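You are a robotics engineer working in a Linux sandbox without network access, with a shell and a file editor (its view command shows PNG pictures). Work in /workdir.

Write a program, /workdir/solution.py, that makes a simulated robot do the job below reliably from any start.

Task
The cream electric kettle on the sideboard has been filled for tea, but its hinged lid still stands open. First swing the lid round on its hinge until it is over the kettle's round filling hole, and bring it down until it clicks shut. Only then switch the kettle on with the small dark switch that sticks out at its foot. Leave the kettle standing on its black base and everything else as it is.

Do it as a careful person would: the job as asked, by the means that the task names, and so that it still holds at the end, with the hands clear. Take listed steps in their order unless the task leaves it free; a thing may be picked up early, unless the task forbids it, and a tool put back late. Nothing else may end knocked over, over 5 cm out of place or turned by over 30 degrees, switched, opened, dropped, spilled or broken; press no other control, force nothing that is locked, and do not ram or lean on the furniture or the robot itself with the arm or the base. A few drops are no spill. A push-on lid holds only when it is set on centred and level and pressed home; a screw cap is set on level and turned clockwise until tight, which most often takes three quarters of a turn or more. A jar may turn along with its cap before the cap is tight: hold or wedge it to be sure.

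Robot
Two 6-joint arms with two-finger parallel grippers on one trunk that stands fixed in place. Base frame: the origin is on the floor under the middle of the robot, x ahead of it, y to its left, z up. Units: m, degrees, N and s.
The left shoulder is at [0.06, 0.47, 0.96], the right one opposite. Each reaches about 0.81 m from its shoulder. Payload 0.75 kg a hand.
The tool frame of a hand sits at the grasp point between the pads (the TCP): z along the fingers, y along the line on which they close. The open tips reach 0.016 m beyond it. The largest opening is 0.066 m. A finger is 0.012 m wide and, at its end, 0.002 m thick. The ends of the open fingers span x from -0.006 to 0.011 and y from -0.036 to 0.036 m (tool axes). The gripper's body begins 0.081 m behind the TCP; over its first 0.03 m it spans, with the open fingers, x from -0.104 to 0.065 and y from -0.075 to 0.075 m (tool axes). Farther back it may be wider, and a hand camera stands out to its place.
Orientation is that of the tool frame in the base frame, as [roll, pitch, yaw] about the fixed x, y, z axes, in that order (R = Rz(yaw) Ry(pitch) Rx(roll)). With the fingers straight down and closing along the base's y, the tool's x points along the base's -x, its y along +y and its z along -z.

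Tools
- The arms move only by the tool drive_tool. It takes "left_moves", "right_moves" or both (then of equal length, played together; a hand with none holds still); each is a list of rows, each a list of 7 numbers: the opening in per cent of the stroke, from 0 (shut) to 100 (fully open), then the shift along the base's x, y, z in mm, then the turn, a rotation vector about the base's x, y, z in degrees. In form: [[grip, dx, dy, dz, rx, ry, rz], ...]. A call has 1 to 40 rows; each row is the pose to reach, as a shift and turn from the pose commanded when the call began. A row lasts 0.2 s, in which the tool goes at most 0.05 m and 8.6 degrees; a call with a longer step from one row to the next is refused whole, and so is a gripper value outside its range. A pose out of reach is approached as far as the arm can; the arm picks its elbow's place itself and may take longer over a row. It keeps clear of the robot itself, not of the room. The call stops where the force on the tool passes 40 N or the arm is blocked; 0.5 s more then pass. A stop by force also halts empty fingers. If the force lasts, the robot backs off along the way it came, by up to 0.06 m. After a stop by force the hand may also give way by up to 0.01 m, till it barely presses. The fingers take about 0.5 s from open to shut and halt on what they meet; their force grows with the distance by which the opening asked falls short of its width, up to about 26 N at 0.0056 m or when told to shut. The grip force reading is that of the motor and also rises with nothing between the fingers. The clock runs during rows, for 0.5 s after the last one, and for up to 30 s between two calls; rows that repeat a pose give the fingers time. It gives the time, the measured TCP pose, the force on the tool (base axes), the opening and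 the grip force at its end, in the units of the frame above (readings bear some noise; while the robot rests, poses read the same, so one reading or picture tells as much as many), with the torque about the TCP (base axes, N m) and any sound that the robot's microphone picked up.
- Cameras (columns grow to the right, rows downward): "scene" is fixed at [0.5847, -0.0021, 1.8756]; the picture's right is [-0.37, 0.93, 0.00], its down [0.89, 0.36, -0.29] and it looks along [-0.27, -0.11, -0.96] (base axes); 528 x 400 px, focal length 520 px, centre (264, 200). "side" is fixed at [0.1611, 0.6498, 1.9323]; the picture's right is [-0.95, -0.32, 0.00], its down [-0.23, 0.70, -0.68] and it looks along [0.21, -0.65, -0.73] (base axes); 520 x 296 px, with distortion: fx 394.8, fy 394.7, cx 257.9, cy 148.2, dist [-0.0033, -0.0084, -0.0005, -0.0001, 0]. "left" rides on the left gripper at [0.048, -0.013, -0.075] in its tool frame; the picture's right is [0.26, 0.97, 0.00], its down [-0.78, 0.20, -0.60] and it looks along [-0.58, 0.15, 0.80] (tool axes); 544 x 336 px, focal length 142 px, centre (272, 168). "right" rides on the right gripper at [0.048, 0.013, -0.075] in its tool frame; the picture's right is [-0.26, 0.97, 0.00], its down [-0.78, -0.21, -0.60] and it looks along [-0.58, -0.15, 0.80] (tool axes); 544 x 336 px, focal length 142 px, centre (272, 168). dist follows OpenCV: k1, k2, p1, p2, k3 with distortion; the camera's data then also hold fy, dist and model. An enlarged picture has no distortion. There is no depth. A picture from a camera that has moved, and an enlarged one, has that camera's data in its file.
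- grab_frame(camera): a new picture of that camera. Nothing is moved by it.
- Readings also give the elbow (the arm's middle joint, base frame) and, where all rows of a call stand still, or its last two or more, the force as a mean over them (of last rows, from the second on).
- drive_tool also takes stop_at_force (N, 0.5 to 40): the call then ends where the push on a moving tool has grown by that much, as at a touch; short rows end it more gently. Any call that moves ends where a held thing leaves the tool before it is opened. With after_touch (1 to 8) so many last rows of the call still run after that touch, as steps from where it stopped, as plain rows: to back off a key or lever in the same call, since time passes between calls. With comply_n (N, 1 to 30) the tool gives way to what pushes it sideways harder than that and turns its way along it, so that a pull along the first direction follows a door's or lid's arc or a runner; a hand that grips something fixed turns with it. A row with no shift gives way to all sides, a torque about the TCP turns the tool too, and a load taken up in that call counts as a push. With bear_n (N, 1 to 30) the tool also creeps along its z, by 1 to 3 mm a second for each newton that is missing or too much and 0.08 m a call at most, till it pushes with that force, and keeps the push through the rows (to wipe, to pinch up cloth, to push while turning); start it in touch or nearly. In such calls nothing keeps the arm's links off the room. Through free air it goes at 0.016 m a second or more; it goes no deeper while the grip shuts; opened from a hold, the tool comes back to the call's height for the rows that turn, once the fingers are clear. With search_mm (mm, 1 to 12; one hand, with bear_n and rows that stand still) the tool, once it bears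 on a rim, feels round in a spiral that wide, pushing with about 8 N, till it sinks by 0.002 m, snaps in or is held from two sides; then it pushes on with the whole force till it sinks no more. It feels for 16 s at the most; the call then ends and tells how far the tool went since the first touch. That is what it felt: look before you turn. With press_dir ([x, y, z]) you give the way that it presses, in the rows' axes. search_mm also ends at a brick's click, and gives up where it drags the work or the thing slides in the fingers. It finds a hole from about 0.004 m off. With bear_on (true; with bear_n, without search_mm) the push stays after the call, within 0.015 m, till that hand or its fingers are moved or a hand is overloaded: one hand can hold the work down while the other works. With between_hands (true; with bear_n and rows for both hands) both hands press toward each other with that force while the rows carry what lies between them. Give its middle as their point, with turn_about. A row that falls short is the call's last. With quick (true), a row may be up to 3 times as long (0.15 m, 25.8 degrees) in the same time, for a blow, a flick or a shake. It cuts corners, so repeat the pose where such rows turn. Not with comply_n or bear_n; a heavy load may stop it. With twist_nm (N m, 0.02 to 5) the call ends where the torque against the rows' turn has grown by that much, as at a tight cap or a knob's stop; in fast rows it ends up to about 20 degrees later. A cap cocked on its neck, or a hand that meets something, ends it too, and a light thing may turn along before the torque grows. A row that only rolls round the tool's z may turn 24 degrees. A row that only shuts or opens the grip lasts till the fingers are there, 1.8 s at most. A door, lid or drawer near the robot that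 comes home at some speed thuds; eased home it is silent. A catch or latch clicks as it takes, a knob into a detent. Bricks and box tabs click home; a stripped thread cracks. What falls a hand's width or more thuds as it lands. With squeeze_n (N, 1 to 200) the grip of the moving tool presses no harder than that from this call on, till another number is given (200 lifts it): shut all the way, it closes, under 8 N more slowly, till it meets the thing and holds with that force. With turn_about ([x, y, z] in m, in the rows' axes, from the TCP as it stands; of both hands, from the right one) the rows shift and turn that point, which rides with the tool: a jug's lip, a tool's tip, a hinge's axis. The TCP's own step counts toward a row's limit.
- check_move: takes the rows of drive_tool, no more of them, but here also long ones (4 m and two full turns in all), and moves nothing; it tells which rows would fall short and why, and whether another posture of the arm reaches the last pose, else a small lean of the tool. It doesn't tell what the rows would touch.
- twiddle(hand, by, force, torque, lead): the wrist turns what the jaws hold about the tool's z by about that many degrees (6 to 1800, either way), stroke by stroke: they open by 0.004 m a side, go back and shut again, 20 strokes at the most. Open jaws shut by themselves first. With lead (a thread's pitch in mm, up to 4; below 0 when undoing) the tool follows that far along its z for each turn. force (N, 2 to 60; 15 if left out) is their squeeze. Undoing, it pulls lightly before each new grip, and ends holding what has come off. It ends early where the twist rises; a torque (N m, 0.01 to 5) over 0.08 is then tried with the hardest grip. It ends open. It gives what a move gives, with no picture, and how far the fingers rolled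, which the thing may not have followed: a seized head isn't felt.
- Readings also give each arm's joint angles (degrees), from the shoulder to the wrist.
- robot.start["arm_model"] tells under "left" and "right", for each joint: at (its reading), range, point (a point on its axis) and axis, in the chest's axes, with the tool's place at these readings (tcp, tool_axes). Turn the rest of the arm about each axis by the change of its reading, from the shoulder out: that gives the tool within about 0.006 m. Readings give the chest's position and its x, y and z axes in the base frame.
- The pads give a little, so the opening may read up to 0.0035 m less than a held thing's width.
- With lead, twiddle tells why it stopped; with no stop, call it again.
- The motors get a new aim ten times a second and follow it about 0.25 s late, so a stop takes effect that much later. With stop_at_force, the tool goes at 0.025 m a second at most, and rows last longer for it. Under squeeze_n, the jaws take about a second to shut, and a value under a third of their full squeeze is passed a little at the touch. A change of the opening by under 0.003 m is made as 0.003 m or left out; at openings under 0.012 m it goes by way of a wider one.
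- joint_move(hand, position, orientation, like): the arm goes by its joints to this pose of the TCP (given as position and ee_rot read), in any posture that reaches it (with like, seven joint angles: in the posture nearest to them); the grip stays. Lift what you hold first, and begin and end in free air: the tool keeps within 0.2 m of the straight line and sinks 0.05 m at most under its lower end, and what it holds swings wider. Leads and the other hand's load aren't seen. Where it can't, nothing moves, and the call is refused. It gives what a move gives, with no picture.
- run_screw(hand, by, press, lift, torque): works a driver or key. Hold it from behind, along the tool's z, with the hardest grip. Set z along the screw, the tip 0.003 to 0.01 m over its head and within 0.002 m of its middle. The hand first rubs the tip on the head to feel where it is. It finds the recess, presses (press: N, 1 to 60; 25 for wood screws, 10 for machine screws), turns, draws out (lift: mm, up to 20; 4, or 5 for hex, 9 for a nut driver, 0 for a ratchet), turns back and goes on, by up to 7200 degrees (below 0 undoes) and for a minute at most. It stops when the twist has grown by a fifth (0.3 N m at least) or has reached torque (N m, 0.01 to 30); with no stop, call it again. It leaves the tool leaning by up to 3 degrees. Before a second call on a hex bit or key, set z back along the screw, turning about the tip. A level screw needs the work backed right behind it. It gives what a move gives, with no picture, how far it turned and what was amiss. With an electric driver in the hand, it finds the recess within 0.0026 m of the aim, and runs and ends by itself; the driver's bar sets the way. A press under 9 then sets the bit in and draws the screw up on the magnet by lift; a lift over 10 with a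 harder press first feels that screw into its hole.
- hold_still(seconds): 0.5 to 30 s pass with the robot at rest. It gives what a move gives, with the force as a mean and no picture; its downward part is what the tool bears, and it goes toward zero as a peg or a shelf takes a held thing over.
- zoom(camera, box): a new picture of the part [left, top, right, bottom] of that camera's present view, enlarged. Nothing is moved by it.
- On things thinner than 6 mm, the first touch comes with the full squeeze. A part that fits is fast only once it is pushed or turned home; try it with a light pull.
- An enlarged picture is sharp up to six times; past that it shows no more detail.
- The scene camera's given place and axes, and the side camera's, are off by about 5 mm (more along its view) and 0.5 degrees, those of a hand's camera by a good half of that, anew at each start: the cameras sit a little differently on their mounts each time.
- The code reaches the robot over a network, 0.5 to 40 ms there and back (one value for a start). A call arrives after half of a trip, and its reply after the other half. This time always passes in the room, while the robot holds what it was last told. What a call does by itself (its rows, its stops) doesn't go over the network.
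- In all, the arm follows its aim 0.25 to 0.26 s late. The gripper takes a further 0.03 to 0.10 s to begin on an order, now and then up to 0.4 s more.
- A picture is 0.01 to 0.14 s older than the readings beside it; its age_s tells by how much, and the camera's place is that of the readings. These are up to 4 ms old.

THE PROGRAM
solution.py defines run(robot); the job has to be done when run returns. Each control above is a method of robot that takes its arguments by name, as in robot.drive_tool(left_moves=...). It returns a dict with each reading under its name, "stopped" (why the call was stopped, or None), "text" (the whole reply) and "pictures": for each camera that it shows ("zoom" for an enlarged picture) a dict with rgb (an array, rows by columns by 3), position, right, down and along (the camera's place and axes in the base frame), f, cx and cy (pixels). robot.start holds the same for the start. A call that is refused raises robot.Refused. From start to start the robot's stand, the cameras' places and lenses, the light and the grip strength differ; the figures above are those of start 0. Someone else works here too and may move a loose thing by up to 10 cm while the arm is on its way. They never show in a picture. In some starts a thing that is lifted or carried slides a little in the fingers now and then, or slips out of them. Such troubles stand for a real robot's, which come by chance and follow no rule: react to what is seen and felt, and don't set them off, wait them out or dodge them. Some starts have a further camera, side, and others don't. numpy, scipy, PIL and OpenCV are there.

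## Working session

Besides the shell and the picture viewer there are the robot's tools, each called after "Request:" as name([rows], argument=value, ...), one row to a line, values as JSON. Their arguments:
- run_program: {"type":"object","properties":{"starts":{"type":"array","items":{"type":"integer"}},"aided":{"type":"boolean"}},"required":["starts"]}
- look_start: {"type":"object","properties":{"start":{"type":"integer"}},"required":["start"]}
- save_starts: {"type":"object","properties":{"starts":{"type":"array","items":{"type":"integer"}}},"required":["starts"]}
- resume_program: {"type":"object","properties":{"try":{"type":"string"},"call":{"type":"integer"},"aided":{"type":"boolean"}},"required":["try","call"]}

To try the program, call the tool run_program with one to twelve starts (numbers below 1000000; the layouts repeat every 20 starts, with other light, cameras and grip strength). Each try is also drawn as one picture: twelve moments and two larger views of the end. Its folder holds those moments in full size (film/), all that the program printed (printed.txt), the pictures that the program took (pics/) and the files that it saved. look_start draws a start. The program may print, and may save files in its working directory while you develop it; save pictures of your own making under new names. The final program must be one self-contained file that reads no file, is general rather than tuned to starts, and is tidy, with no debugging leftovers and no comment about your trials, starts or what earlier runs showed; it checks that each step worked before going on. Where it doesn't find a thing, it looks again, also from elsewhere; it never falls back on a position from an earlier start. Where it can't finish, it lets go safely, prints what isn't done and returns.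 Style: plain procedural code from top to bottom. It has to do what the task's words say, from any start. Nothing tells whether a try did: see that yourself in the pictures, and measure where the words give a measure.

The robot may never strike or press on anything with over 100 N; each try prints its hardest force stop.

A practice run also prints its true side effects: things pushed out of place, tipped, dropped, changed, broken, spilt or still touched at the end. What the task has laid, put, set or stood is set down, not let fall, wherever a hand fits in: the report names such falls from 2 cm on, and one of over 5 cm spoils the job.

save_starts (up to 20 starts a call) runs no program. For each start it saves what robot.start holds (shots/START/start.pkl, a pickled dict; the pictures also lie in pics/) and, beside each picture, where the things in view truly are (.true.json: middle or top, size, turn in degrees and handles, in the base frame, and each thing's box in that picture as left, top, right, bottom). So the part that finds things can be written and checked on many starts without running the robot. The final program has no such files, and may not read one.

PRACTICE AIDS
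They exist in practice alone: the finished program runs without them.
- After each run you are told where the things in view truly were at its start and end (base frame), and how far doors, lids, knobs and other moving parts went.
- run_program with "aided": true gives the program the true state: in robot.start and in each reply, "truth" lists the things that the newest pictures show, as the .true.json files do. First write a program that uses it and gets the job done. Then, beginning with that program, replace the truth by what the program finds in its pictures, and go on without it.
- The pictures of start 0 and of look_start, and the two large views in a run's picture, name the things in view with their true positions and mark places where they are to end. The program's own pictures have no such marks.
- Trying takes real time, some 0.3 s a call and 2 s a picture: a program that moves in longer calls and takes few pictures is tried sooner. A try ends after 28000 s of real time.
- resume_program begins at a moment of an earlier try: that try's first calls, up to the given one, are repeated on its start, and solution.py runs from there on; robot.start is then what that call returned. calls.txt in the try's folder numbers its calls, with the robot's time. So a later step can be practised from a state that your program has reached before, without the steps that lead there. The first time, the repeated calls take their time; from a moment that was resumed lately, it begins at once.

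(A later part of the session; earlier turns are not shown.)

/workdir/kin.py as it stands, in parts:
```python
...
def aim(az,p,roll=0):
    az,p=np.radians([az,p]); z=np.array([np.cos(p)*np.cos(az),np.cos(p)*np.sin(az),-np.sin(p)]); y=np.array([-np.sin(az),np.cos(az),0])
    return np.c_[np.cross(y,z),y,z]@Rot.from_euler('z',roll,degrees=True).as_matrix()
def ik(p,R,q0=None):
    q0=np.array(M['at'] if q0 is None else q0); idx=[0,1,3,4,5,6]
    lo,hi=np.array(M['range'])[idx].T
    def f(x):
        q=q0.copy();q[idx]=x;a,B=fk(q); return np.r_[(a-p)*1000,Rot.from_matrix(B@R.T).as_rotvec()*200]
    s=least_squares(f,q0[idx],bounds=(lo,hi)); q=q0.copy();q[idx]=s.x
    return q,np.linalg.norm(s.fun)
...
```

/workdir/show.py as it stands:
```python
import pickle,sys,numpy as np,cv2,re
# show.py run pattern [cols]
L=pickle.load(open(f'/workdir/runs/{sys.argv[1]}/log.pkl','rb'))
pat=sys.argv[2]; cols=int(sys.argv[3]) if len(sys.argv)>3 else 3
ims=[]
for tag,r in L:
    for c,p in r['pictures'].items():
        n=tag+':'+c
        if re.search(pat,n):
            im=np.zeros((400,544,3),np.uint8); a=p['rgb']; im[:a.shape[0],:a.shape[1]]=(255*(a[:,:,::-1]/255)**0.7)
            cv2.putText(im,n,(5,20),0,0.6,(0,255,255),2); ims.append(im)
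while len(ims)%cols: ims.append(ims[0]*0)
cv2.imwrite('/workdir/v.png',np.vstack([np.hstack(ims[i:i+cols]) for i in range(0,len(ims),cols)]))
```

View /workdir/v.png

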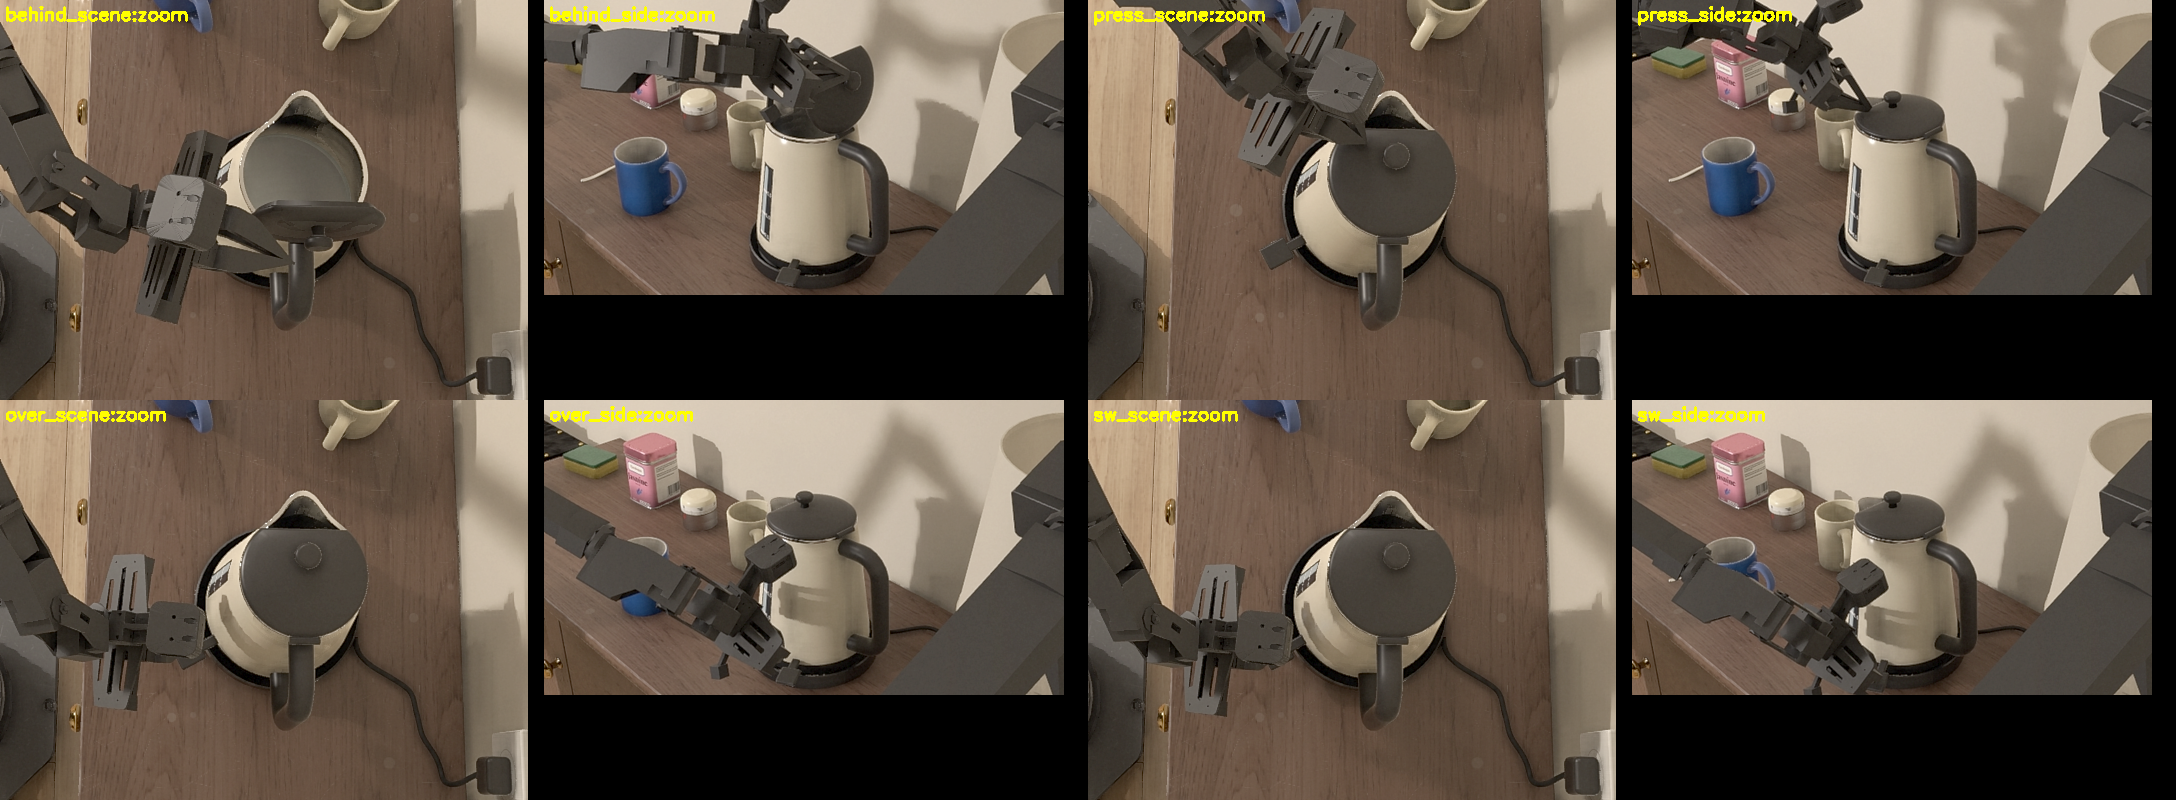

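```bash
cd /workdir; cat > lag.py <<'E'
import pickle,sys,numpy as np
from kin import *
np.set_printoptions(precision=1,suppress=True,linewidth=200)
def pose(r): return np.array(r['left_position']),Rot.from_euler('xyz',r['left_ee_rot'],degrees=True).as_matrix()
S=pickle.load(open('shots/7/start.pkl','rb'))
L=[(t,r) for t,r in pickle.load(open('runs/004_start7/log.pkl','rb')) if 'left_position' in r]
piv=np.array([0.52,-0.004,1.015])
def arc(th,rho=0.085,off=0.0,dx=-0.025):
    th=np.radians(th); return piv+[dx,rho*np.cos(th)-off*np.sin(th),rho*np.sin(th)+off*np.cos(th)]
W=[(piv+[-0.16,0,0.09],aim(-10,55)),(arc(82,off=0.05,dx=-0.11),aim(-15,20)),(arc(82,off=0.05),aim(-15,20))]
c,C=pose(S); prev=S; qp=np.array(S['left_joint angles'])
for i,(t,r) in enumerate(L):
    p0,R0=pose(prev)
    if i<3:
        p,R=W[i]; c=c+(p-0.016*R[:,2]-p0); C=R@R0.T@C
    else: c=c+[0,0.003,0]
    q=np.array(r['left_joint angles']); p,R=pose(r)
    qm,_=ik(p,R,q); qc,e=ik(c,C,q)
    print(t,'err',(p-c)*1000,'dq_cmd',(qc-qp)[[0,1,3,4,5,6]],'lag',(qm-qc)[[0,1,3,4,5,6]],'fkerr',(qm-q)[[0,1,3,4,5,6]])
    qp=qc; prev=r
E
python3 lag.py | head -16
```

```text
look err [ 0.4  3.5 -6.6] dq_cmd [ 68.5  49.  -48.1 -29.3 -21.1  54.2] lag [-0.2 -0.9  2.7 -0.1 -1.   0.6] fkerr [ 0.  -0.1  0.1 -0.1 -0.1  0.1]
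pre err [  0.4  -1.9 -20.9] dq_cmd [  3.   -3.4  24.3 -39.2 -30.9  26.6] lag [ 0.1  1.7  0.5 -0.1  0.6  0.3] fkerr [-0.   0.   0.   0.1  0.  -0. ]
behind err [-1.2  1.9 -7.3] dq_cmd [ -9.3   6.5 -13.    6.2  -6.5 -10.1] lag [ 0.1 -0.4  1.8 -0.6 -0.1  0.5] fkerr [ 0.   0.  -0.1  0.1  0.  -0.1]
s0 err [-1.  -1.6 -7.7] dq_cmd [-0.2 -0.7  1.2 -0.3 -0.4  0.5] lag [ 0.2  0.3  1.  -1.1 -0.2  1. ] fkerr [ 0.  -0.   0.1 -0.1 -0.   0. ]
s1 err [ -0.6  -4.6 -14.5] dq_cmd [-0.2 -0.7  1.2 -0.3 -0.4  0.5] lag [ 0.3  1.1  0.6 -0.9 -0.2  0.8] fkerr [-0.1  0.1 -0.1  0.1 -0.1 -0.2]
s2 err [  0.3  -5.8 -21.9] dq_cmd [-0.2 -0.7  1.2 -0.3 -0.4  0.5] lag [ 0.3  1.7  0.7 -1.1 -0.1  0.9] fkerr [-0.  0. -0.  0.  0.  0.]
s3 err [  0.7  -7.2 -30.2] dq_cmd [-0.2 -0.7  1.1 -0.3 -0.4  0.4] lag [ 0.3  2.4  0.8 -1.  -0.1  0.9] fkerr [-0.1  0.   0.   0.1  0.  -0. ]
s4 err [  1.4  -7.9 -30.8] dq_cmd [-0.2 -0.7  1.1 -0.3 -0.3  0.4] lag [ 0.3  2.6  0.6 -1.  -0.2  0.9] fkerr [ 0.  -0.1  0.1  0.  -0.  -0. ]
s5 err [  0.3  -7.5 -29.4] dq_cmd [-0.2 -0.7  1.1 -0.3 -0.3  0.4] lag [ 0.4  2.4  0.8 -0.9 -0.1  0.9] fkerr [-0.  -0.1 -0.   0.1 -0.1 -0.1]
s6 err [  0.5  -8.2 -29.8] dq_cmd [-0.2 -0.6  1.1 -0.3 -0.3  0.4] lag [ 0.4  2.5  0.6 -0.9 -0.1  0.9] fkerr [ 0.  -0.   0.   0.  -0.1 -0.1]
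s7 err [  0.8  -7.7 -29.7] dq_cmd [-0.2 -0.6  1.  -0.3 -0.3  0.4] lag [ 0.4  2.5  0.5 -0.8  0.1  0.7] fkerr [ 0.  -0.   0.1 -0.1  0.   0.1]
s8 err [  1.7  -8.7 -28.8] dq_cmd [-0.2 -0.6  1.  -0.3 -0.3  0.4] lag [ 0.3  2.8 -0.1 -0.5  0.   0.3] fkerr [-0.  -0.   0.1 -0.1 -0.  -0. ]
s9 err [  1.   -8.1 -28.5] dq_cmd [-0.2 -0.6  1.  -0.3 -0.3  0.4] lag [ 0.3  2.6  0.3 -0.6  0.   0.4] fkerr [-0.1 -0.  -0.   0.1  0.1 -0.1]
s10 err [  1.1  -8.7 -28.8] dq_cmd [-0.2 -0.6  1.  -0.3 -0.3  0.4] lag [ 0.4  2.7  0.1 -0.6  0.   0.5] fkerr [ 0. -0. -0.  0. -0.  0.]
s11 err [  1.5  -7.8 -28. ] dq_cmd [-0.2 -0.6  1.  -0.2 -0.3  0.4] lag [ 0.3  2.6  0.1 -0.6  0.1  0.4] fkerr [-0.  0. -0.  0.  0.  0.]
s12 err [  1.1  -8.7 -27.8] dq_cmd [-0.2 -0.6  0.9 -0.2 -0.3  0.3] lag [ 0.4  2.7  0.  -0.5  0.1  0.4] fkerr [-0.  -0.   0.1  0.  -0.1 -0. ]
```

```bash
cd /workdir; cat > solution.py <<'E'
import numpy as np, pickle
from scipy.spatial.transform import Rotation as Rot
LOG=[]
def aim(az,p,roll=0):
    az,p=np.radians([az,p]); z=np.array([np.cos(p)*np.cos(az),np.cos(p)*np.sin(az),-np.sin(p)]); y=np.array([-np.sin(az),np.cos(az),0])
    return np.c_[np.cross(y,z),y,z]@Rot.from_euler('z',roll,degrees=True).as_matrix()
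def proj(p,X):
    d=np.asarray(X)-p['position']
    return p['cx']+p['f']*(d@p['right'])/(d@p['along']), p['cy']+p['f']*(d@p['down'])/(d@p['along'])
def run(robot):
    T={t['name']:t for t in robot.start['truth']}
    K=np.array(T['kettle lid']['pivot'])+[0,0.062,-0.215]
    r=robot.start; LOG.append(('start',r))
    S={'p':np.array(r['left_position']),'R':Rot.from_euler('xyz',r['left_ee_rot'],degrees=True).as_matrix()}
    def go(tag,p,R,grip=100,step=0.03):
        p=K+p
        d=p-S['p']; w=Rot.from_matrix(R@S['R'].T).as_rotvec(degrees=True)
        n=int(max(1,np.ceil(np.linalg.norm(d)/step),np.ceil(np.linalg.norm(w)/6)))
        rows=[[grip,*(d*1000*k/n),*(w*k/n)] for k in range(1,n+1)]
        r=robot.drive_tool(left_moves=[[float(x) for x in r] for r in rows]); S['p']=p; S['R']=R
        r['cmd']=(p,R); LOG.append((tag,r))
    def shot(tag,cams=('scene','side')):
        c=K+[-0.01,-0.02,0.16]
        for cam in cams:
            if cam=='left':
                r=robot.zoom(camera='left',box=[126,0,418,180]); LOG.append((tag+'_left',r)); continue
            if cam=='full':
                r=robot.grab_frame(camera='left'); LOG.append((tag+'_full',r)); continue
            p=robot.start['pictures'].get(cam)
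            if p is None: continue
            u,v=proj(p,c); h,w=p['rgb'].shape[:2]
            r=0.17*p['f']/np.linalg.norm(c-p['position'])
            box=[int(max(0,u-r)),int(max(0,v-r)),int(min(w,u+r)),int(min(h,v+r))]
            LOG.append((tag+'_'+cam,robot.zoom(camera=cam,box=box)))
    try:
        shot('start')
        go('A',[-0.22,-0.02,0.36],aim(-10,45)); shot('A',['left','full'])
        go('B',[-0.17,-0.05,0.32],aim(-10,35)); shot('B',['left','full'])
        go('C',[-0.12,-0.05,0.30],aim(-15,15)); shot('C',['left','full'])
        for i,d in enumerate([(0,0.02,0),(0,0.04,-0.005),(0,0.06,-0.02)]):
            go('c%d'%i,np.array([-0.12,-0.05,0.30])+d,aim(-15,15,-15*i-15),45,0.01)
        go('D',[-0.12,0.02,0.26],aim(-20,15,-60),45,0.01); shot('D',['left','full'])
        go('d1',[-0.12,0.02,0.24],aim(-20,15,-70),45,0.01)
        go('d2',[-0.14,0.02,0.24],aim(-20,15,-70),45,0.01)
        go('d3',[-0.18,0.02,0.24],aim(-20,15,-70),45,0.01)
        go('E',[-0.19,-0.05,0.25],aim(-5,50),0); shot('E',['left'])
        go('F',[-0.19,-0.06,0.15],aim(-5,50),0); shot('F',['left'])
        go('G',[-0.14,-0.06,0.11],aim(-5,50),0); shot('G',['left','full'])
        go('g1',[-0.14,-0.06,0.09],aim(-5,50),0,0.01)
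        go('g2',[-0.14,-0.06,0.13],aim(-5,50),0,0.01)
        go('g3',[-0.19,-0.06,0.15],aim(-5,50),0,0.01)
    finally:
        pickle.dump(LOG,open('log.pkl','wb'))
E
```

```text
(no output)
```

Request:
run_program(starts=[0,2,5,19], aided=true)

```text
start 0: the program ran to its end; ended at 23 s after 30 calls; force stops 0; side effects: none; picture: runs/005_start0/film.png
truly, at the start (base frame, m): kettle lid middle [0.521, 0.055, 1.072], turned to 82.0 degrees (shut 0.0, open 82.0); kettle switch middle [0.423, 0.053, 0.838], turned to 0.0 degrees (shut 0.0, open 14.0); table lamp switch middle [0.466, -0.27, 0.892], slid to -0.0 (shut 0.0, open 0.002); kettle middle [0.52, 0.077, 0.914], turned -90.0 degrees; table lamp middle [0.55, -0.27, 1.01], turned -90.0 degrees; mug middle [0.42, 0.35, 0.847], turned -70.0 degrees
truly, at the end (base frame, m): kettle lid middle [0.521, 0.055, 1.072], turned to 82.0 degrees (shut 0.0, open 82.0); kettle switch middle [0.423, 0.053, 0.838], turned to 0.0 degrees (shut 0.0, open 14.0); kettle middle [0.52, 0.077, 0.914], turned -90.0 degrees; kettle base middle [0.52, 0.108, 0.811], turned -90.0 degrees; mug middle [0.42, 0.35, 0.847], turned -70.0 degrees; table lamp switch middle [0.466, -0.27, 0.892], slid to -0.0 (shut 0.0, open 0.002); kettle base cord middle [0.676, -0.023, 0.828]; table lamp middle [0.55, -0.27, 1.01], turned -90.0 degrees; kettle base plug middle [0.718, -0.07, 0.95], turned -90.0 degrees; top sideboard drawer middle [0.452, 0.25, 0.63], slid to 0.0 (shut 0.0, open 0.308); mug middle [0.6, 0.33, 0.847], turned -120.0 degrees
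truly, parts that move: kettle lid turns from 0 (shut) to 82 (open) degrees: 82 at the start, 82 to 82 on the way, 82 at the end; kettle switch turns from 0 (shut) to 14 (open) degrees: 0 at the start, 0 to 0 on the way, 0 at the end; table lamp switch slides from 0 (shut) to 2 (open) mm: -0 at the start, -0 to -0 on the way, -0 at the end; top sideboard drawer slides from 0 (shut) to 308 (open) mm: 0 at the start, 0 to 0 on the way, 0 at the end

start 2: the program ran to its end; ended at 23 s after 30 calls; force stops 0; side effects: none; picture: runs/005_start2/film.png
truly, at the start (base frame, m): kettle lid middle [0.571, 0.005, 1.072], turned to 82.0 degrees (shut 0.0, open 82.0); kettle switch middle [0.473, 0.003, 0.838], turned to 0.0 degrees (shut 0.0, open 14.0); table lamp switch middle [0.516, -0.32, 0.892], slid to -0.0 (shut 0.0, open 0.002); table lamp middle [0.6, -0.32, 1.01], turned -90.0 degrees; mug middle [0.47, 0.3, 0.847], turned -70.0 degrees
truly, at the end (base frame, m): kettle lid middle [0.571, 0.005, 1.072], turned to 82.0 degrees (shut 0.0, open 82.0); kettle switch middle [0.473, 0.003, 0.838], turned to 0.0 degrees (shut 0.0, open 14.0); kettle middle [0.57, 0.027, 0.914], turned -90.0 degrees; kettle base middle [0.57, 0.058, 0.811], turned -90.0 degrees; mug middle [0.47, 0.3, 0.847], turned -70.0 degrees; table lamp switch middle [0.516, -0.32, 0.892], slid to -0.0 (shut 0.0, open 0.002); kettle base cord middle [0.726, -0.073, 0.828]; top sideboard drawer middle [0.502, 0.2, 0.63], slid to 0.0 (shut 0.0, open 0.308); table lamp middle [0.6, -0.32, 1.01], turned -90.0 degrees; mug middle [0.65, 0.28, 0.847], turned -120.0 degrees
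truly, parts that move: kettle lid turns from 0 (shut) to 82 (open) degrees: 82 at the start, 82 to 82 on the way, 82 at the end; kettle switch turns from 0 (shut) to 14 (open) degrees: 0 at the start, 0 to 0 on the way, 0 at the end; table lamp switch slides from 0 (shut) to 2 (open) mm: -0 at the start, -0 to -0 on the way, -0 at the end; top sideboard drawer slides from 0 (shut) to 308 (open) mm: 0 at the start, 0 to 0 on the way, 0 at the end

start 5: the program ran to its end; ended at 22 s after 30 calls; force stops 0; side effects: none; picture: runs/005_start5/film.png
truly, at the start (base frame, m): kettle lid middle [0.571, 0.055, 1.072], turned to 82.0 degrees (shut 0.0, open 82.0); kettle switch middle [0.473, 0.053, 0.838], turned to 0.0 degrees (shut 0.0, open 14.0); table lamp switch middle [0.516, -0.27, 0.892], slid to -0.0 (shut 0.0, open 0.002); kettle middle [0.57, 0.077, 0.914], turned -90.0 degrees
truly, at the end (base frame, m): kettle lid middle [0.571, 0.055, 1.072], turned to 82.0 degrees (shut 0.0, open 82.0); kettle switch middle [0.473, 0.053, 0.838], turned to 0.0 degrees (shut 0.0, open 14.0); kettle middle [0.57, 0.077, 0.914], turned -90.0 degrees; kettle base middle [0.57, 0.108, 0.811], turned -90.0 degrees; mug middle [0.47, 0.35, 0.847], turned -70.0 degrees; table lamp switch middle [0.516, -0.27, 0.892], slid to -0.0 (shut 0.0, open 0.002); kettle base cord middle [0.726, -0.023, 0.828]; top sideboard drawer middle [0.502, 0.25, 0.63], slid to 0.0 (shut 0.0, open 0.308); kettle base plug middle [0.768, -0.07, 0.95], turned -90.0 degrees; mug middle [0.65, 0.33, 0.847], turned -120.0 degrees; table lamp middle [0.6, -0.27, 1.01], turned -90.0 degrees
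truly, parts that move: kettle lid turns from 0 (shut) to 82 (open) degrees: 82 at the start, 82 to 82 on the way, 82 at the end; kettle switch turns from 0 (shut) to 14 (open) degrees: 0 at the start, 0 to 0 on the way, 0 at the end; table lamp switch slides from 0 (shut) to 2 (open) mm: -0 at the start, -0 to -0 on the way, -0 at the end; top sideboard drawer slides from 0 (shut) to 308 (open) mm: 0 at the start, 0 to 0 on the way, 0 at the end

start 19: the program ran to its end; ended at 24 s after 30 calls; force stops 0; side effects: none; picture: runs/005_start19/film.png
truly, at the start (base frame, m): kettle lid middle [0.521, 0.005, 1.072], turned to 82.0 degrees (shut 0.0, open 82.0); kettle switch middle [0.423, 0.003, 0.838], turned to 0.0 degrees (shut 0.0, open 14.0); mug middle [0.42, 0.3, 0.847], turned -70.0 degrees; teaspoon middle [0.44, 0.43, 0.807], turned -10.0 degrees; table lamp middle [0.55, -0.32, 1.01], turned -90.0 degrees; lid middle [0.62, 0.6, 0.907], turned -85.0 degrees; dial middle [0.62, 0.46, 0.848], turned to 0.0 degrees (shut 0.0, open 355.0)
truly, at the end (base frame, m): kettle lid middle [0.521, 0.005, 1.072], turned to 82.0 degrees (shut 0.0, open 82.0); kettle switch middle [0.423, 0.003, 0.838], turned to 0.0 degrees (shut 0.0, open 14.0); kettle middle [0.52, 0.027, 0.914], turned -90.0 degrees; kettle base middle [0.52, 0.058, 0.811], turned -90.0 degrees; table lamp switch middle [0.466, -0.32, 0.892], slid to -0.0 (shut 0.0, open 0.002); mug middle [0.42, 0.3, 0.847], turned -70.0 degrees; kettle base cord middle [0.676, -0.073, 0.828]; table lamp middle [0.55, -0.32, 1.01], turned -90.0 degrees; kettle base plug middle [0.718, -0.12, 0.95], turned -90.0 degrees; top sideboard drawer middle [0.452, 0.2, 0.63],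 slid to 0.0 (shut 0.0, open 0.308); mug middle [0.6, 0.28, 0.847], turned -120.0 degrees
truly, parts that move: kettle lid turns from 0 (shut) to 82 (open) degrees: 82 at the start, 82 to 82 on the way, 82 at the end; kettle switch turns from 0 (shut) to 14 (open) degrees: 0 at the start, 0 to 0 on the way, 0 at the end; dial turns from 0 (shut) to 355 (open) degrees: 0 at the start, 0 to 0 on the way, 0 at the end; table lamp switch slides from 0 (shut) to 2 (open) mm: -0 at the start, -0 to -0 on the way, -0 at the end; top sideboard drawer slides from 0 (shut) to 308 (open) mm: 0 at the start, 0 to 0 on the way, 0 at the end
```

```bash
cd /workdir; cat > lag.py <<'E'
import pickle,sys,numpy as np
from kin import *
np.set_printoptions(precision=1,suppress=True,linewidth=200,formatter={'float':lambda x:'%5.1f'%x})
def pose(r): return np.array(r['left_position']),Rot.from_euler('xyz',r['left_ee_rot'],degrees=True).as_matrix()
I=[0,1,3,4,5,6]
for s in [0,2,5,19]:
    L=[(t,r) for t,r in pickle.load(open(f'runs/005_start{s}/log.pkl','rb')) if 'left_position' in r]
    qp=np.array(L[0][1]['left_joint angles']); print(s)
    for t,r in L[1:]:
        c,C=r['cmd']; q=np.array(r['left_joint angles']); p,R=pose(r)
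        qm,_=ik(p,R,q); qc,e=ik(c,C,q)
        print('%3s'%t,'err',(p-c)*1000,'dq',(qc-qp)[I],'lag',(qm-qc)[I], q[I] if s==0 else '')
        qp=qc
E
python3 lag.py; python3 show.py 005_start2 '_(left|full)' 4
```

```text
0
  A err [ -0.9  -2.9  -9.3] dq [ 14.7 -11.3  35.1 -40.6 -44.5   5.8] lag [  0.0   0.9   0.3   0.5   0.1  -0.6] [ 74.3   3.8  78.7 -40.0  78.7  64.7]
  B err [ -4.2   2.7   2.9] dq [ -2.8   5.9   5.1 -11.7 -13.1   9.4] lag [  0.1  -1.2   0.8   0.9  -0.4  -1.0] [ 71.5   7.6  84.4 -51.4  65.1  73.8]
  C err [ -2.5   1.9   3.8] dq [ -4.4   0.7  15.2 -33.3 -15.7  26.7] lag [  0.1  -0.9   0.5   0.3  -0.3  -0.4] [ 67.1   8.6  99.2 -85.1  49.5 100.9]
 c0 err [ -0.9  -2.1 -12.4] dq [ -1.2  -3.2   4.4  -1.3  -1.2  16.4] lag [  0.1   0.9   0.7  -0.4  -0.2  -0.0] [ 66.0   7.2 103.9 -87.3  48.3 117.9]
 c1 err [ -0.7  -1.3 -10.3] dq [ -1.3  -2.9   4.8  -2.1  -1.3  17.5] lag [  0.2   0.9   0.8  -1.0   0.1   0.5] [ 64.7   4.3 108.6 -89.9  47.4 135.8]
 c2 err [ -0.4  -0.8  -9.3] dq [ -1.5  -2.0   5.7  -4.1  -1.3  20.1] lag [  0.2   0.9   0.5  -0.4   0.2  -0.1] [ 63.2   2.3 114.0 -93.4  46.2 155.2]Traceback (most recent call last):
  File "/workdir/lag.py", line 11, in <module>
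    qm,_=ik(p,R,q); qc,e=ik(c,C,q)
         ~~^^^^^^^
  File "/workdir/kin.py", line 21, in ik
    s=least_squares(f,q0[idx],bounds=(lo,hi)); q=q0.copy();q[idx]=s.x
    return func(*args, **kwargs)
    raise ValueError("Initial guess is outside of provided bounds")
ValueError: Initial guess is outside of provided bounds
```

View /workdir/v.png

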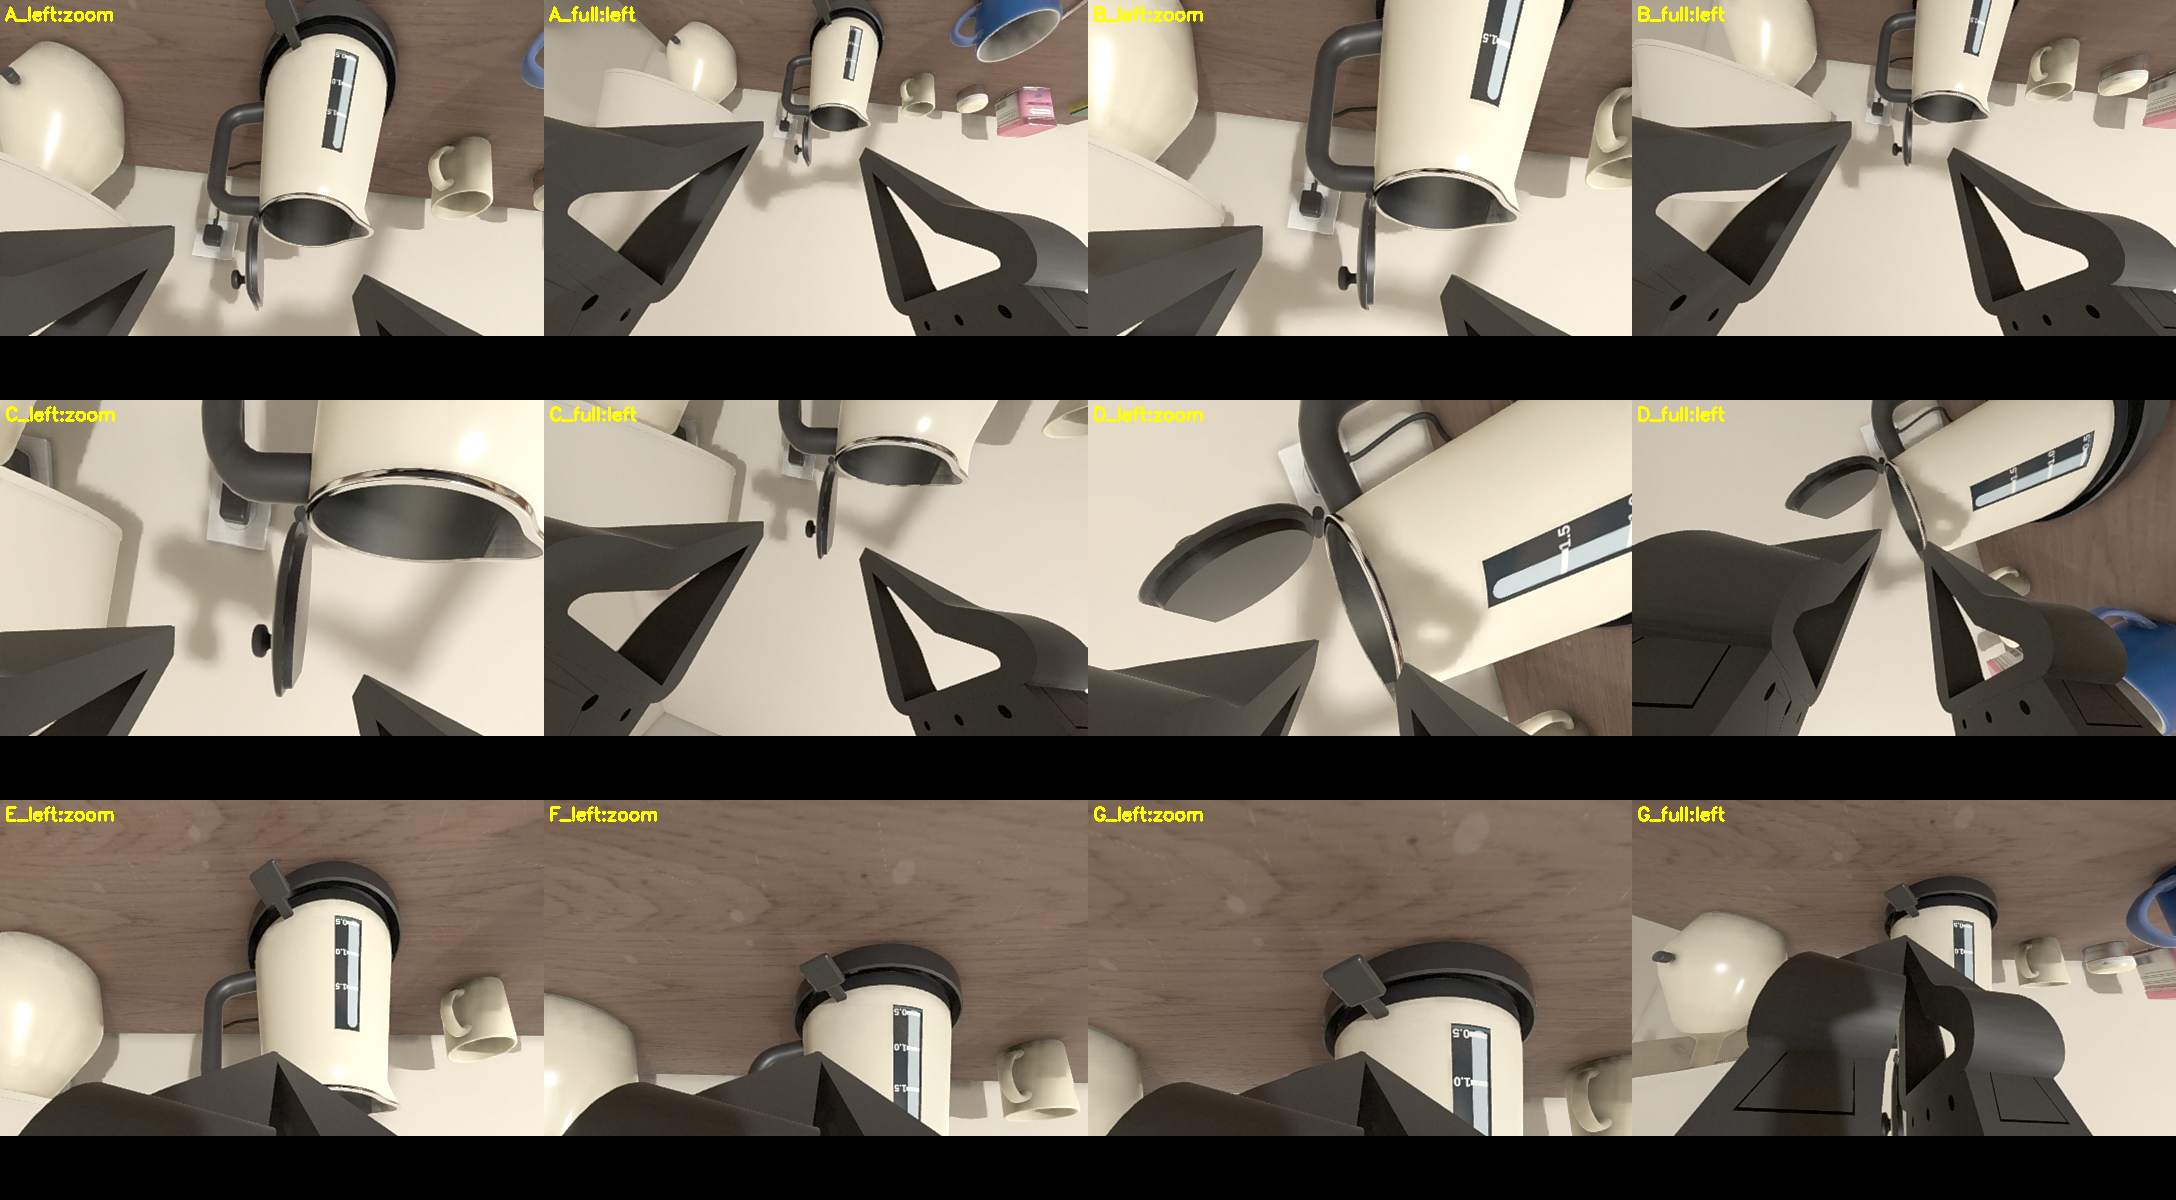

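```bash
cd /workdir; sed -i 's/s=least_squares(f,q0\[idx\]/s=least_squares(f,np.clip(q0[idx],lo+.01,hi-.01)/' kin.py; python3 lag.py | cut -c1-112
```

```text
0
  A err [ -0.9  -2.9  -9.3] dq [ 14.7 -11.3  35.1 -40.6 -44.5   5.8] lag [  0.0   0.9   0.3   0.5   0.1  -0.6] [
  B err [ -4.2   2.7   2.9] dq [ -2.8   5.9   5.1 -11.7 -13.1   9.4] lag [  0.1  -1.2   0.8   0.9  -0.4  -1.0] [
  C err [ -2.5   1.9   3.8] dq [ -4.4   0.7  15.2 -33.3 -15.7  26.7] lag [  0.1  -0.9   0.5   0.3  -0.3  -0.4] [
 c0 err [ -0.9  -2.1 -12.4] dq [ -1.2  -3.2   4.4  -1.3  -1.2  16.4] lag [  0.1   0.9   0.7  -0.4  -0.2  -0.0] [
 c1 err [ -0.7  -1.3 -10.3] dq [ -1.3  -2.9   4.8  -2.1  -1.3  17.5] lag [  0.2   0.9   0.8  -1.0   0.1   0.5] [
 c2 err [ -0.4  -0.8  -9.3] dq [ -1.5  -2.0   5.7  -4.1  -1.3  20.1] lag [  0.2   0.9   0.5  -0.4   0.2  -0.1] [
  D err [ -0.5  -1.1  -5.0] dq [ -2.8  -1.9   5.5  -6.5  -6.6  19.6] lag [  0.4   1.0   0.4  -1.3   1.2  -0.0] [
 d1 err [ -0.7   0.1  13.7] dq [ -0.2   1.0  -2.1   9.1  -1.3  -0.0] lag [  0.6  -0.1   2.6  -9.7   2.5   0.0] [
 d2 err [  0.1  -2.1  15.1] dq [  3.1  -1.8   2.0   1.3   2.6   0.0] lag [  0.8   0.4   2.1  -9.4   2.7   0.0] [
 d3 err [  0.1  -2.2  16.1] dq [  6.6  -3.1   3.3   2.8   5.6   0.0] lag [  1.2   0.8   2.0  -8.8   3.3   0.0] [
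  E err [ -1.9   3.5  22.5] dq [  0.8  17.8 -38.9  47.8  23.0 -100.0] lag [  0.3  -1.1  -2.5   0.2   3.1 -13.3] 
  F err [ -2.4   2.6  27.8] dq [  0.4   6.7   9.8  -5.6 -12.1  12.6] lag [  0.3  -2.3  -1.9   1.4   3.6 -13.9] [
  G err [ -6.4   5.1  22.4] dq [ -6.0   6.5  -2.2  -2.0  -6.9  -0.9] lag [  0.6  -2.8  -0.1   1.6   3.1 -13.5] [
 g1 err [ -4.3   1.1  27.2] dq [  0.0   1.8   1.2  -1.9  -2.1   2.9] lag [  0.6  -2.9  -0.8   1.8   3.0 -14.0] [
 g2 err [ -4.2   4.0   3.6] dq [ -0.0  -3.5  -2.6   3.7   4.2  -5.8] lag [  0.4  -0.3  -0.5   1.1   2.6 -13.4] [
 g3 err [ -0.1   0.3   9.7] dq [  6.0  -4.8   3.6   0.2   4.7   3.8] lag [  0.2  -0.1  -2.0   0.9   2.8 -13.9] [
2
  A err [ -2.1   3.0   3.9] dq [ 10.2   2.6  16.2 -38.2 -43.4  -1.0] lag [ -0.1  -1.0   0.6   0.7  -0.2  -0.4] 
  B err [ -4.4   2.4   2.3] dq [ -2.1   5.8   4.0 -10.6 -13.2   8.2] lag [  0.1  -1.4   1.5   0.9  -0.7  -0.6] 
  C err [ -2.9   1.0  -0.7] dq [ -3.9  -0.7  17.0 -32.0 -19.2  26.5] lag [  0.1  -0.7   0.7   0.9  -0.5  -0.7] 
 c0 err [ -0.1  -2.6 -19.1] dq [ -1.2  -3.4   5.3  -1.9  -1.4  17.3] lag [ -0.0   1.2   1.0  -0.5  -0.6   0.2] 
 c1 err [  0.6  -2.8 -17.9] dq [ -1.2  -3.0   5.5  -2.7  -1.5  18.3] lag [  0.0   1.4   0.8  -0.9  -0.4   0.5] 
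 c2 err [  2.0  -2.3 -16.5] dq [ -1.4  -2.2   6.2  -4.6  -1.4  20.8] lag [ -0.1   1.6   0.5  -1.1  -0.2   0.6] 
  D err [ -0.2  -1.4 -14.7] dq [ -2.6  -1.9   6.9  -9.8  -6.5  23.7] lag [  0.2   1.4   0.4  -0.3   0.4   0.2] 
 d1 err [ -0.4  -1.1   5.1] dq [  0.1   1.4  -2.0   7.9  -0.3   1.6] lag [  0.1  -0.1   2.3  -7.8   0.8   0.0] 
 d2 err [  1.2  -1.7   4.8] dq [  2.5  -1.8   2.3   1.1   2.2   0.0] lag [  0.1   0.3   2.1  -8.0   0.9   0.0] 
 d3 err [  1.8  -1.9   7.3] dq [  5.4  -3.3   3.9   2.3   4.7   0.0] lag [  0.1   0.3   2.2  -7.8   0.9  -0.0] 
  E err [ -1.6   3.7  16.1] dq [  1.6  19.5 -46.6  52.3  29.8 -107.7] lag [ -0.1  -1.0  -1.5   0.6   1.8 -10.4] 
  F err [ -2.1   2.9  21.4] dq [  0.5   4.9  11.1  -4.4 -12.3  11.2] lag [  0.0  -1.9  -0.9   1.2   2.0 -10.7] 
  G err [ -6.1   6.3  13.6] dq [ -5.1   6.9  -4.3  -0.2  -5.2  -2.3] lag [  0.2  -2.4   1.4   1.0   1.3  -9.9] 
 g1 err [ -2.9   2.4  20.7] dq [  0.0   1.5   1.4  -1.3  -2.1   2.3] lag [  0.1  -2.4   0.2   1.3   1.4 -10.6] 
 g2 err [ -4.4   5.1  -9.1] dq [ -0.0  -2.7  -3.1   2.6   4.4  -4.6] lag [  0.1   0.4   0.4   0.8   1.4 -10.2] 
 g3 err [ -1.0   1.4  -1.8] dq [  5.1  -5.6   6.0  -1.0   2.9   4.6] lag [ -0.1   0.6  -1.1   1.2   1.7 -10.9] 
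5
  A err [  0.7  -2.9 -11.5] dq [  7.5  -9.6  33.5 -38.0 -49.2  -0.4] lag [ -0.3   1.1   0.1   1.1   0.1  -1.3] 
  B err [ -3.0   2.2   3.2] dq [ -2.1   6.2   4.3 -11.9 -13.5   9.9] lag [ -0.0  -1.1   0.8   0.7  -0.5  -0.6] 
  C err [ -3.5   3.4   4.9] dq [ -4.4   1.0  14.7 -35.6 -17.5  29.6] lag [ -0.1  -1.4   1.1   0.2  -0.8  -0.1] 
 c0 err [ -0.4  -2.2 -15.2] dq [ -1.4  -3.1   4.4  -1.7  -1.4  16.8] lag [ -0.0   1.0   1.0  -0.9  -0.7   0.4] 
 c1 err [  0.1  -1.5 -13.9] dq [ -1.5  -2.7   4.7  -2.8  -1.5  18.0] lag [  0.1   1.1   0.8  -1.1  -0.0   0.6] 
 c2 err [ -0.4  -1.6 -13.0] dq [ -1.7  -1.9   5.6  -5.1  -1.4  20.9] lag [  0.2   1.2   0.6  -0.8   0.3   0.4] 
  D err [ -0.9  -1.5  -8.2] dq [ -2.9  -1.6   5.1  -7.8  -6.6  20.8] lag [  0.5   1.1   0.6  -1.3   1.4  -0.3] 
 d1 err [ -0.2  -0.9  10.9] dq [  0.0   1.2  -1.9   9.5  -0.9   0.0] lag [  0.3  -0.1   2.5 -10.7   2.0  -0.2] 
 d2 err [  0.8  -1.7  11.5] dq [  2.6  -2.1   2.5   1.1   2.3   0.0] lag [  0.3   0.2   2.3 -10.5   1.9  -0.2] 
 d3 err [  0.5  -1.2  14.7] dq [  5.8  -3.8   4.4   2.4   5.0  -0.0] lag [  0.5   0.2   2.3  -9.6   2.3  -0.2] 
  E err [ -1.8   2.8  21.9] dq [  2.9  17.7 -40.2  52.9  27.6 -106.3] lag [  0.3  -0.8  -2.8   0.2   3.2 -12.8] 
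  F err [ -1.4   2.0  28.8] dq [  0.5   6.2  10.0  -6.0 -12.2  12.4] lag [  0.2  -2.2  -2.2   1.5   3.5 -14.1] 
  G err [ -5.9   4.5  22.5] dq [ -5.5   7.2  -3.8  -1.1  -5.9  -1.7] lag [  0.5  -2.7  -0.1   1.5   2.9 -13.3] 
 g1 err [ -3.2   1.1  27.6] dq [  0.0   1.7   1.2  -1.9  -2.1   2.8] lag [  0.4  -2.8  -0.8   1.8   2.7 -14.0] 
 g2 err [ -4.2   3.3   0.1] dq [ -0.0  -3.3  -2.7   3.6   4.3  -5.5] lag [  0.4   0.1  -0.8   1.1   2.7 -13.3] 
 g3 err [ -0.6   0.2   7.3] dq [  5.5  -5.7   5.3  -0.7   3.7   4.4] lag [  0.2   0.2  -2.2   1.3   3.0 -14.0] 
19
  A err [ -1.2   0.8  -3.1] dq [ 76.0  32.5 -26.1 -40.6 -26.5  64.2] lag [  0.1  -0.0   0.5   0.0   0.2  -0.3] 
  B err [ -4.4   0.2   0.5] dq [ -2.6   5.5   4.8 -10.7 -12.8   8.1] lag [  0.4  -0.4   0.3   0.3   0.3  -0.2] 
  C err [ -1.7  -2.0  -5.8] dq [ -3.9  -0.7  17.0 -30.6 -17.1  24.5] lag [  0.3   0.6  -0.1   0.3   0.4  -0.0] 
 c0 err [  0.1  -6.4 -21.9] dq [ -1.0  -3.5   5.1  -1.5  -1.1  17.0] lag [  0.4   2.6  -0.3   0.0   0.6  -0.1] 
 c1 err [  0.6  -5.5 -20.7] dq [ -1.0  -3.1   5.4  -2.1  -1.2  17.9] lag [  0.4   2.6  -0.2  -0.2   0.8   0.1] 
 c2 err [  0.2  -5.7 -18.6] dq [ -1.1  -2.2   6.2  -3.7  -1.2  20.1] lag [  0.4   2.5  -0.7   1.0   0.8  -1.0] 
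  D err [ -0.2  -3.3 -17.3] dq [ -2.4  -2.1   7.1  -8.4  -6.4  22.5] lag [  0.6   2.3  -0.5   1.3   1.3  -0.9] 
 d1 err [ -0.2  -3.2   1.7] dq [ -0.1   1.3  -2.5   8.5  -0.7   0.5] lag [  0.6   1.0   2.1  -7.3   1.7   0.0] 
 d2 err [  2.4  -3.9   0.9] dq [  2.8  -1.5   1.8   1.2   2.4   0.0] lag [  0.3   1.4   1.8  -7.4   1.3   0.0] 
 d3 err [  1.2  -3.7   4.1] dq [  6.0  -2.5   2.9   2.5   5.2   0.0] lag [  0.6   1.3   1.9  -6.9   1.7   0.0] 
  E err [ -0.8   0.9  14.0] dq [ -0.2  18.8 -43.9  47.5  24.9 -101.5] lag [  0.2   0.1  -2.8   0.1   2.7 -10.2] 
  F err [ -0.1   0.6  19.1] dq [  0.4   5.6  10.4  -4.2 -12.0  11.3] lag [  0.0  -1.0  -2.2   1.0   2.8 -10.8] 
  G err [ -5.5   2.8  13.4] dq [ -5.5   6.0  -2.3  -1.1  -6.2  -1.5] lag [  0.5  -1.4  -0.4   1.0   2.4 -10.0] 
 g1 err [ -3.6  -0.6  18.7] dq [  0.0   1.6   1.3  -1.4  -2.1   2.4] lag [  0.5  -1.5  -1.1   1.1   2.4 -10.5] 
 g2 err [ -3.5   2.1  -9.5] dq [ -0.0  -3.0  -2.8   2.7   4.3  -4.8] lag [  0.3   1.3  -0.9   0.7   2.1 -10.3] 
 g3 err [ -0.4  -0.7  -5.6] dq [  5.5  -4.6   3.9  -0.2   4.0   3.9] lag [  0.1   1.6  -1.9   0.8   2.1 -10.6] 
```

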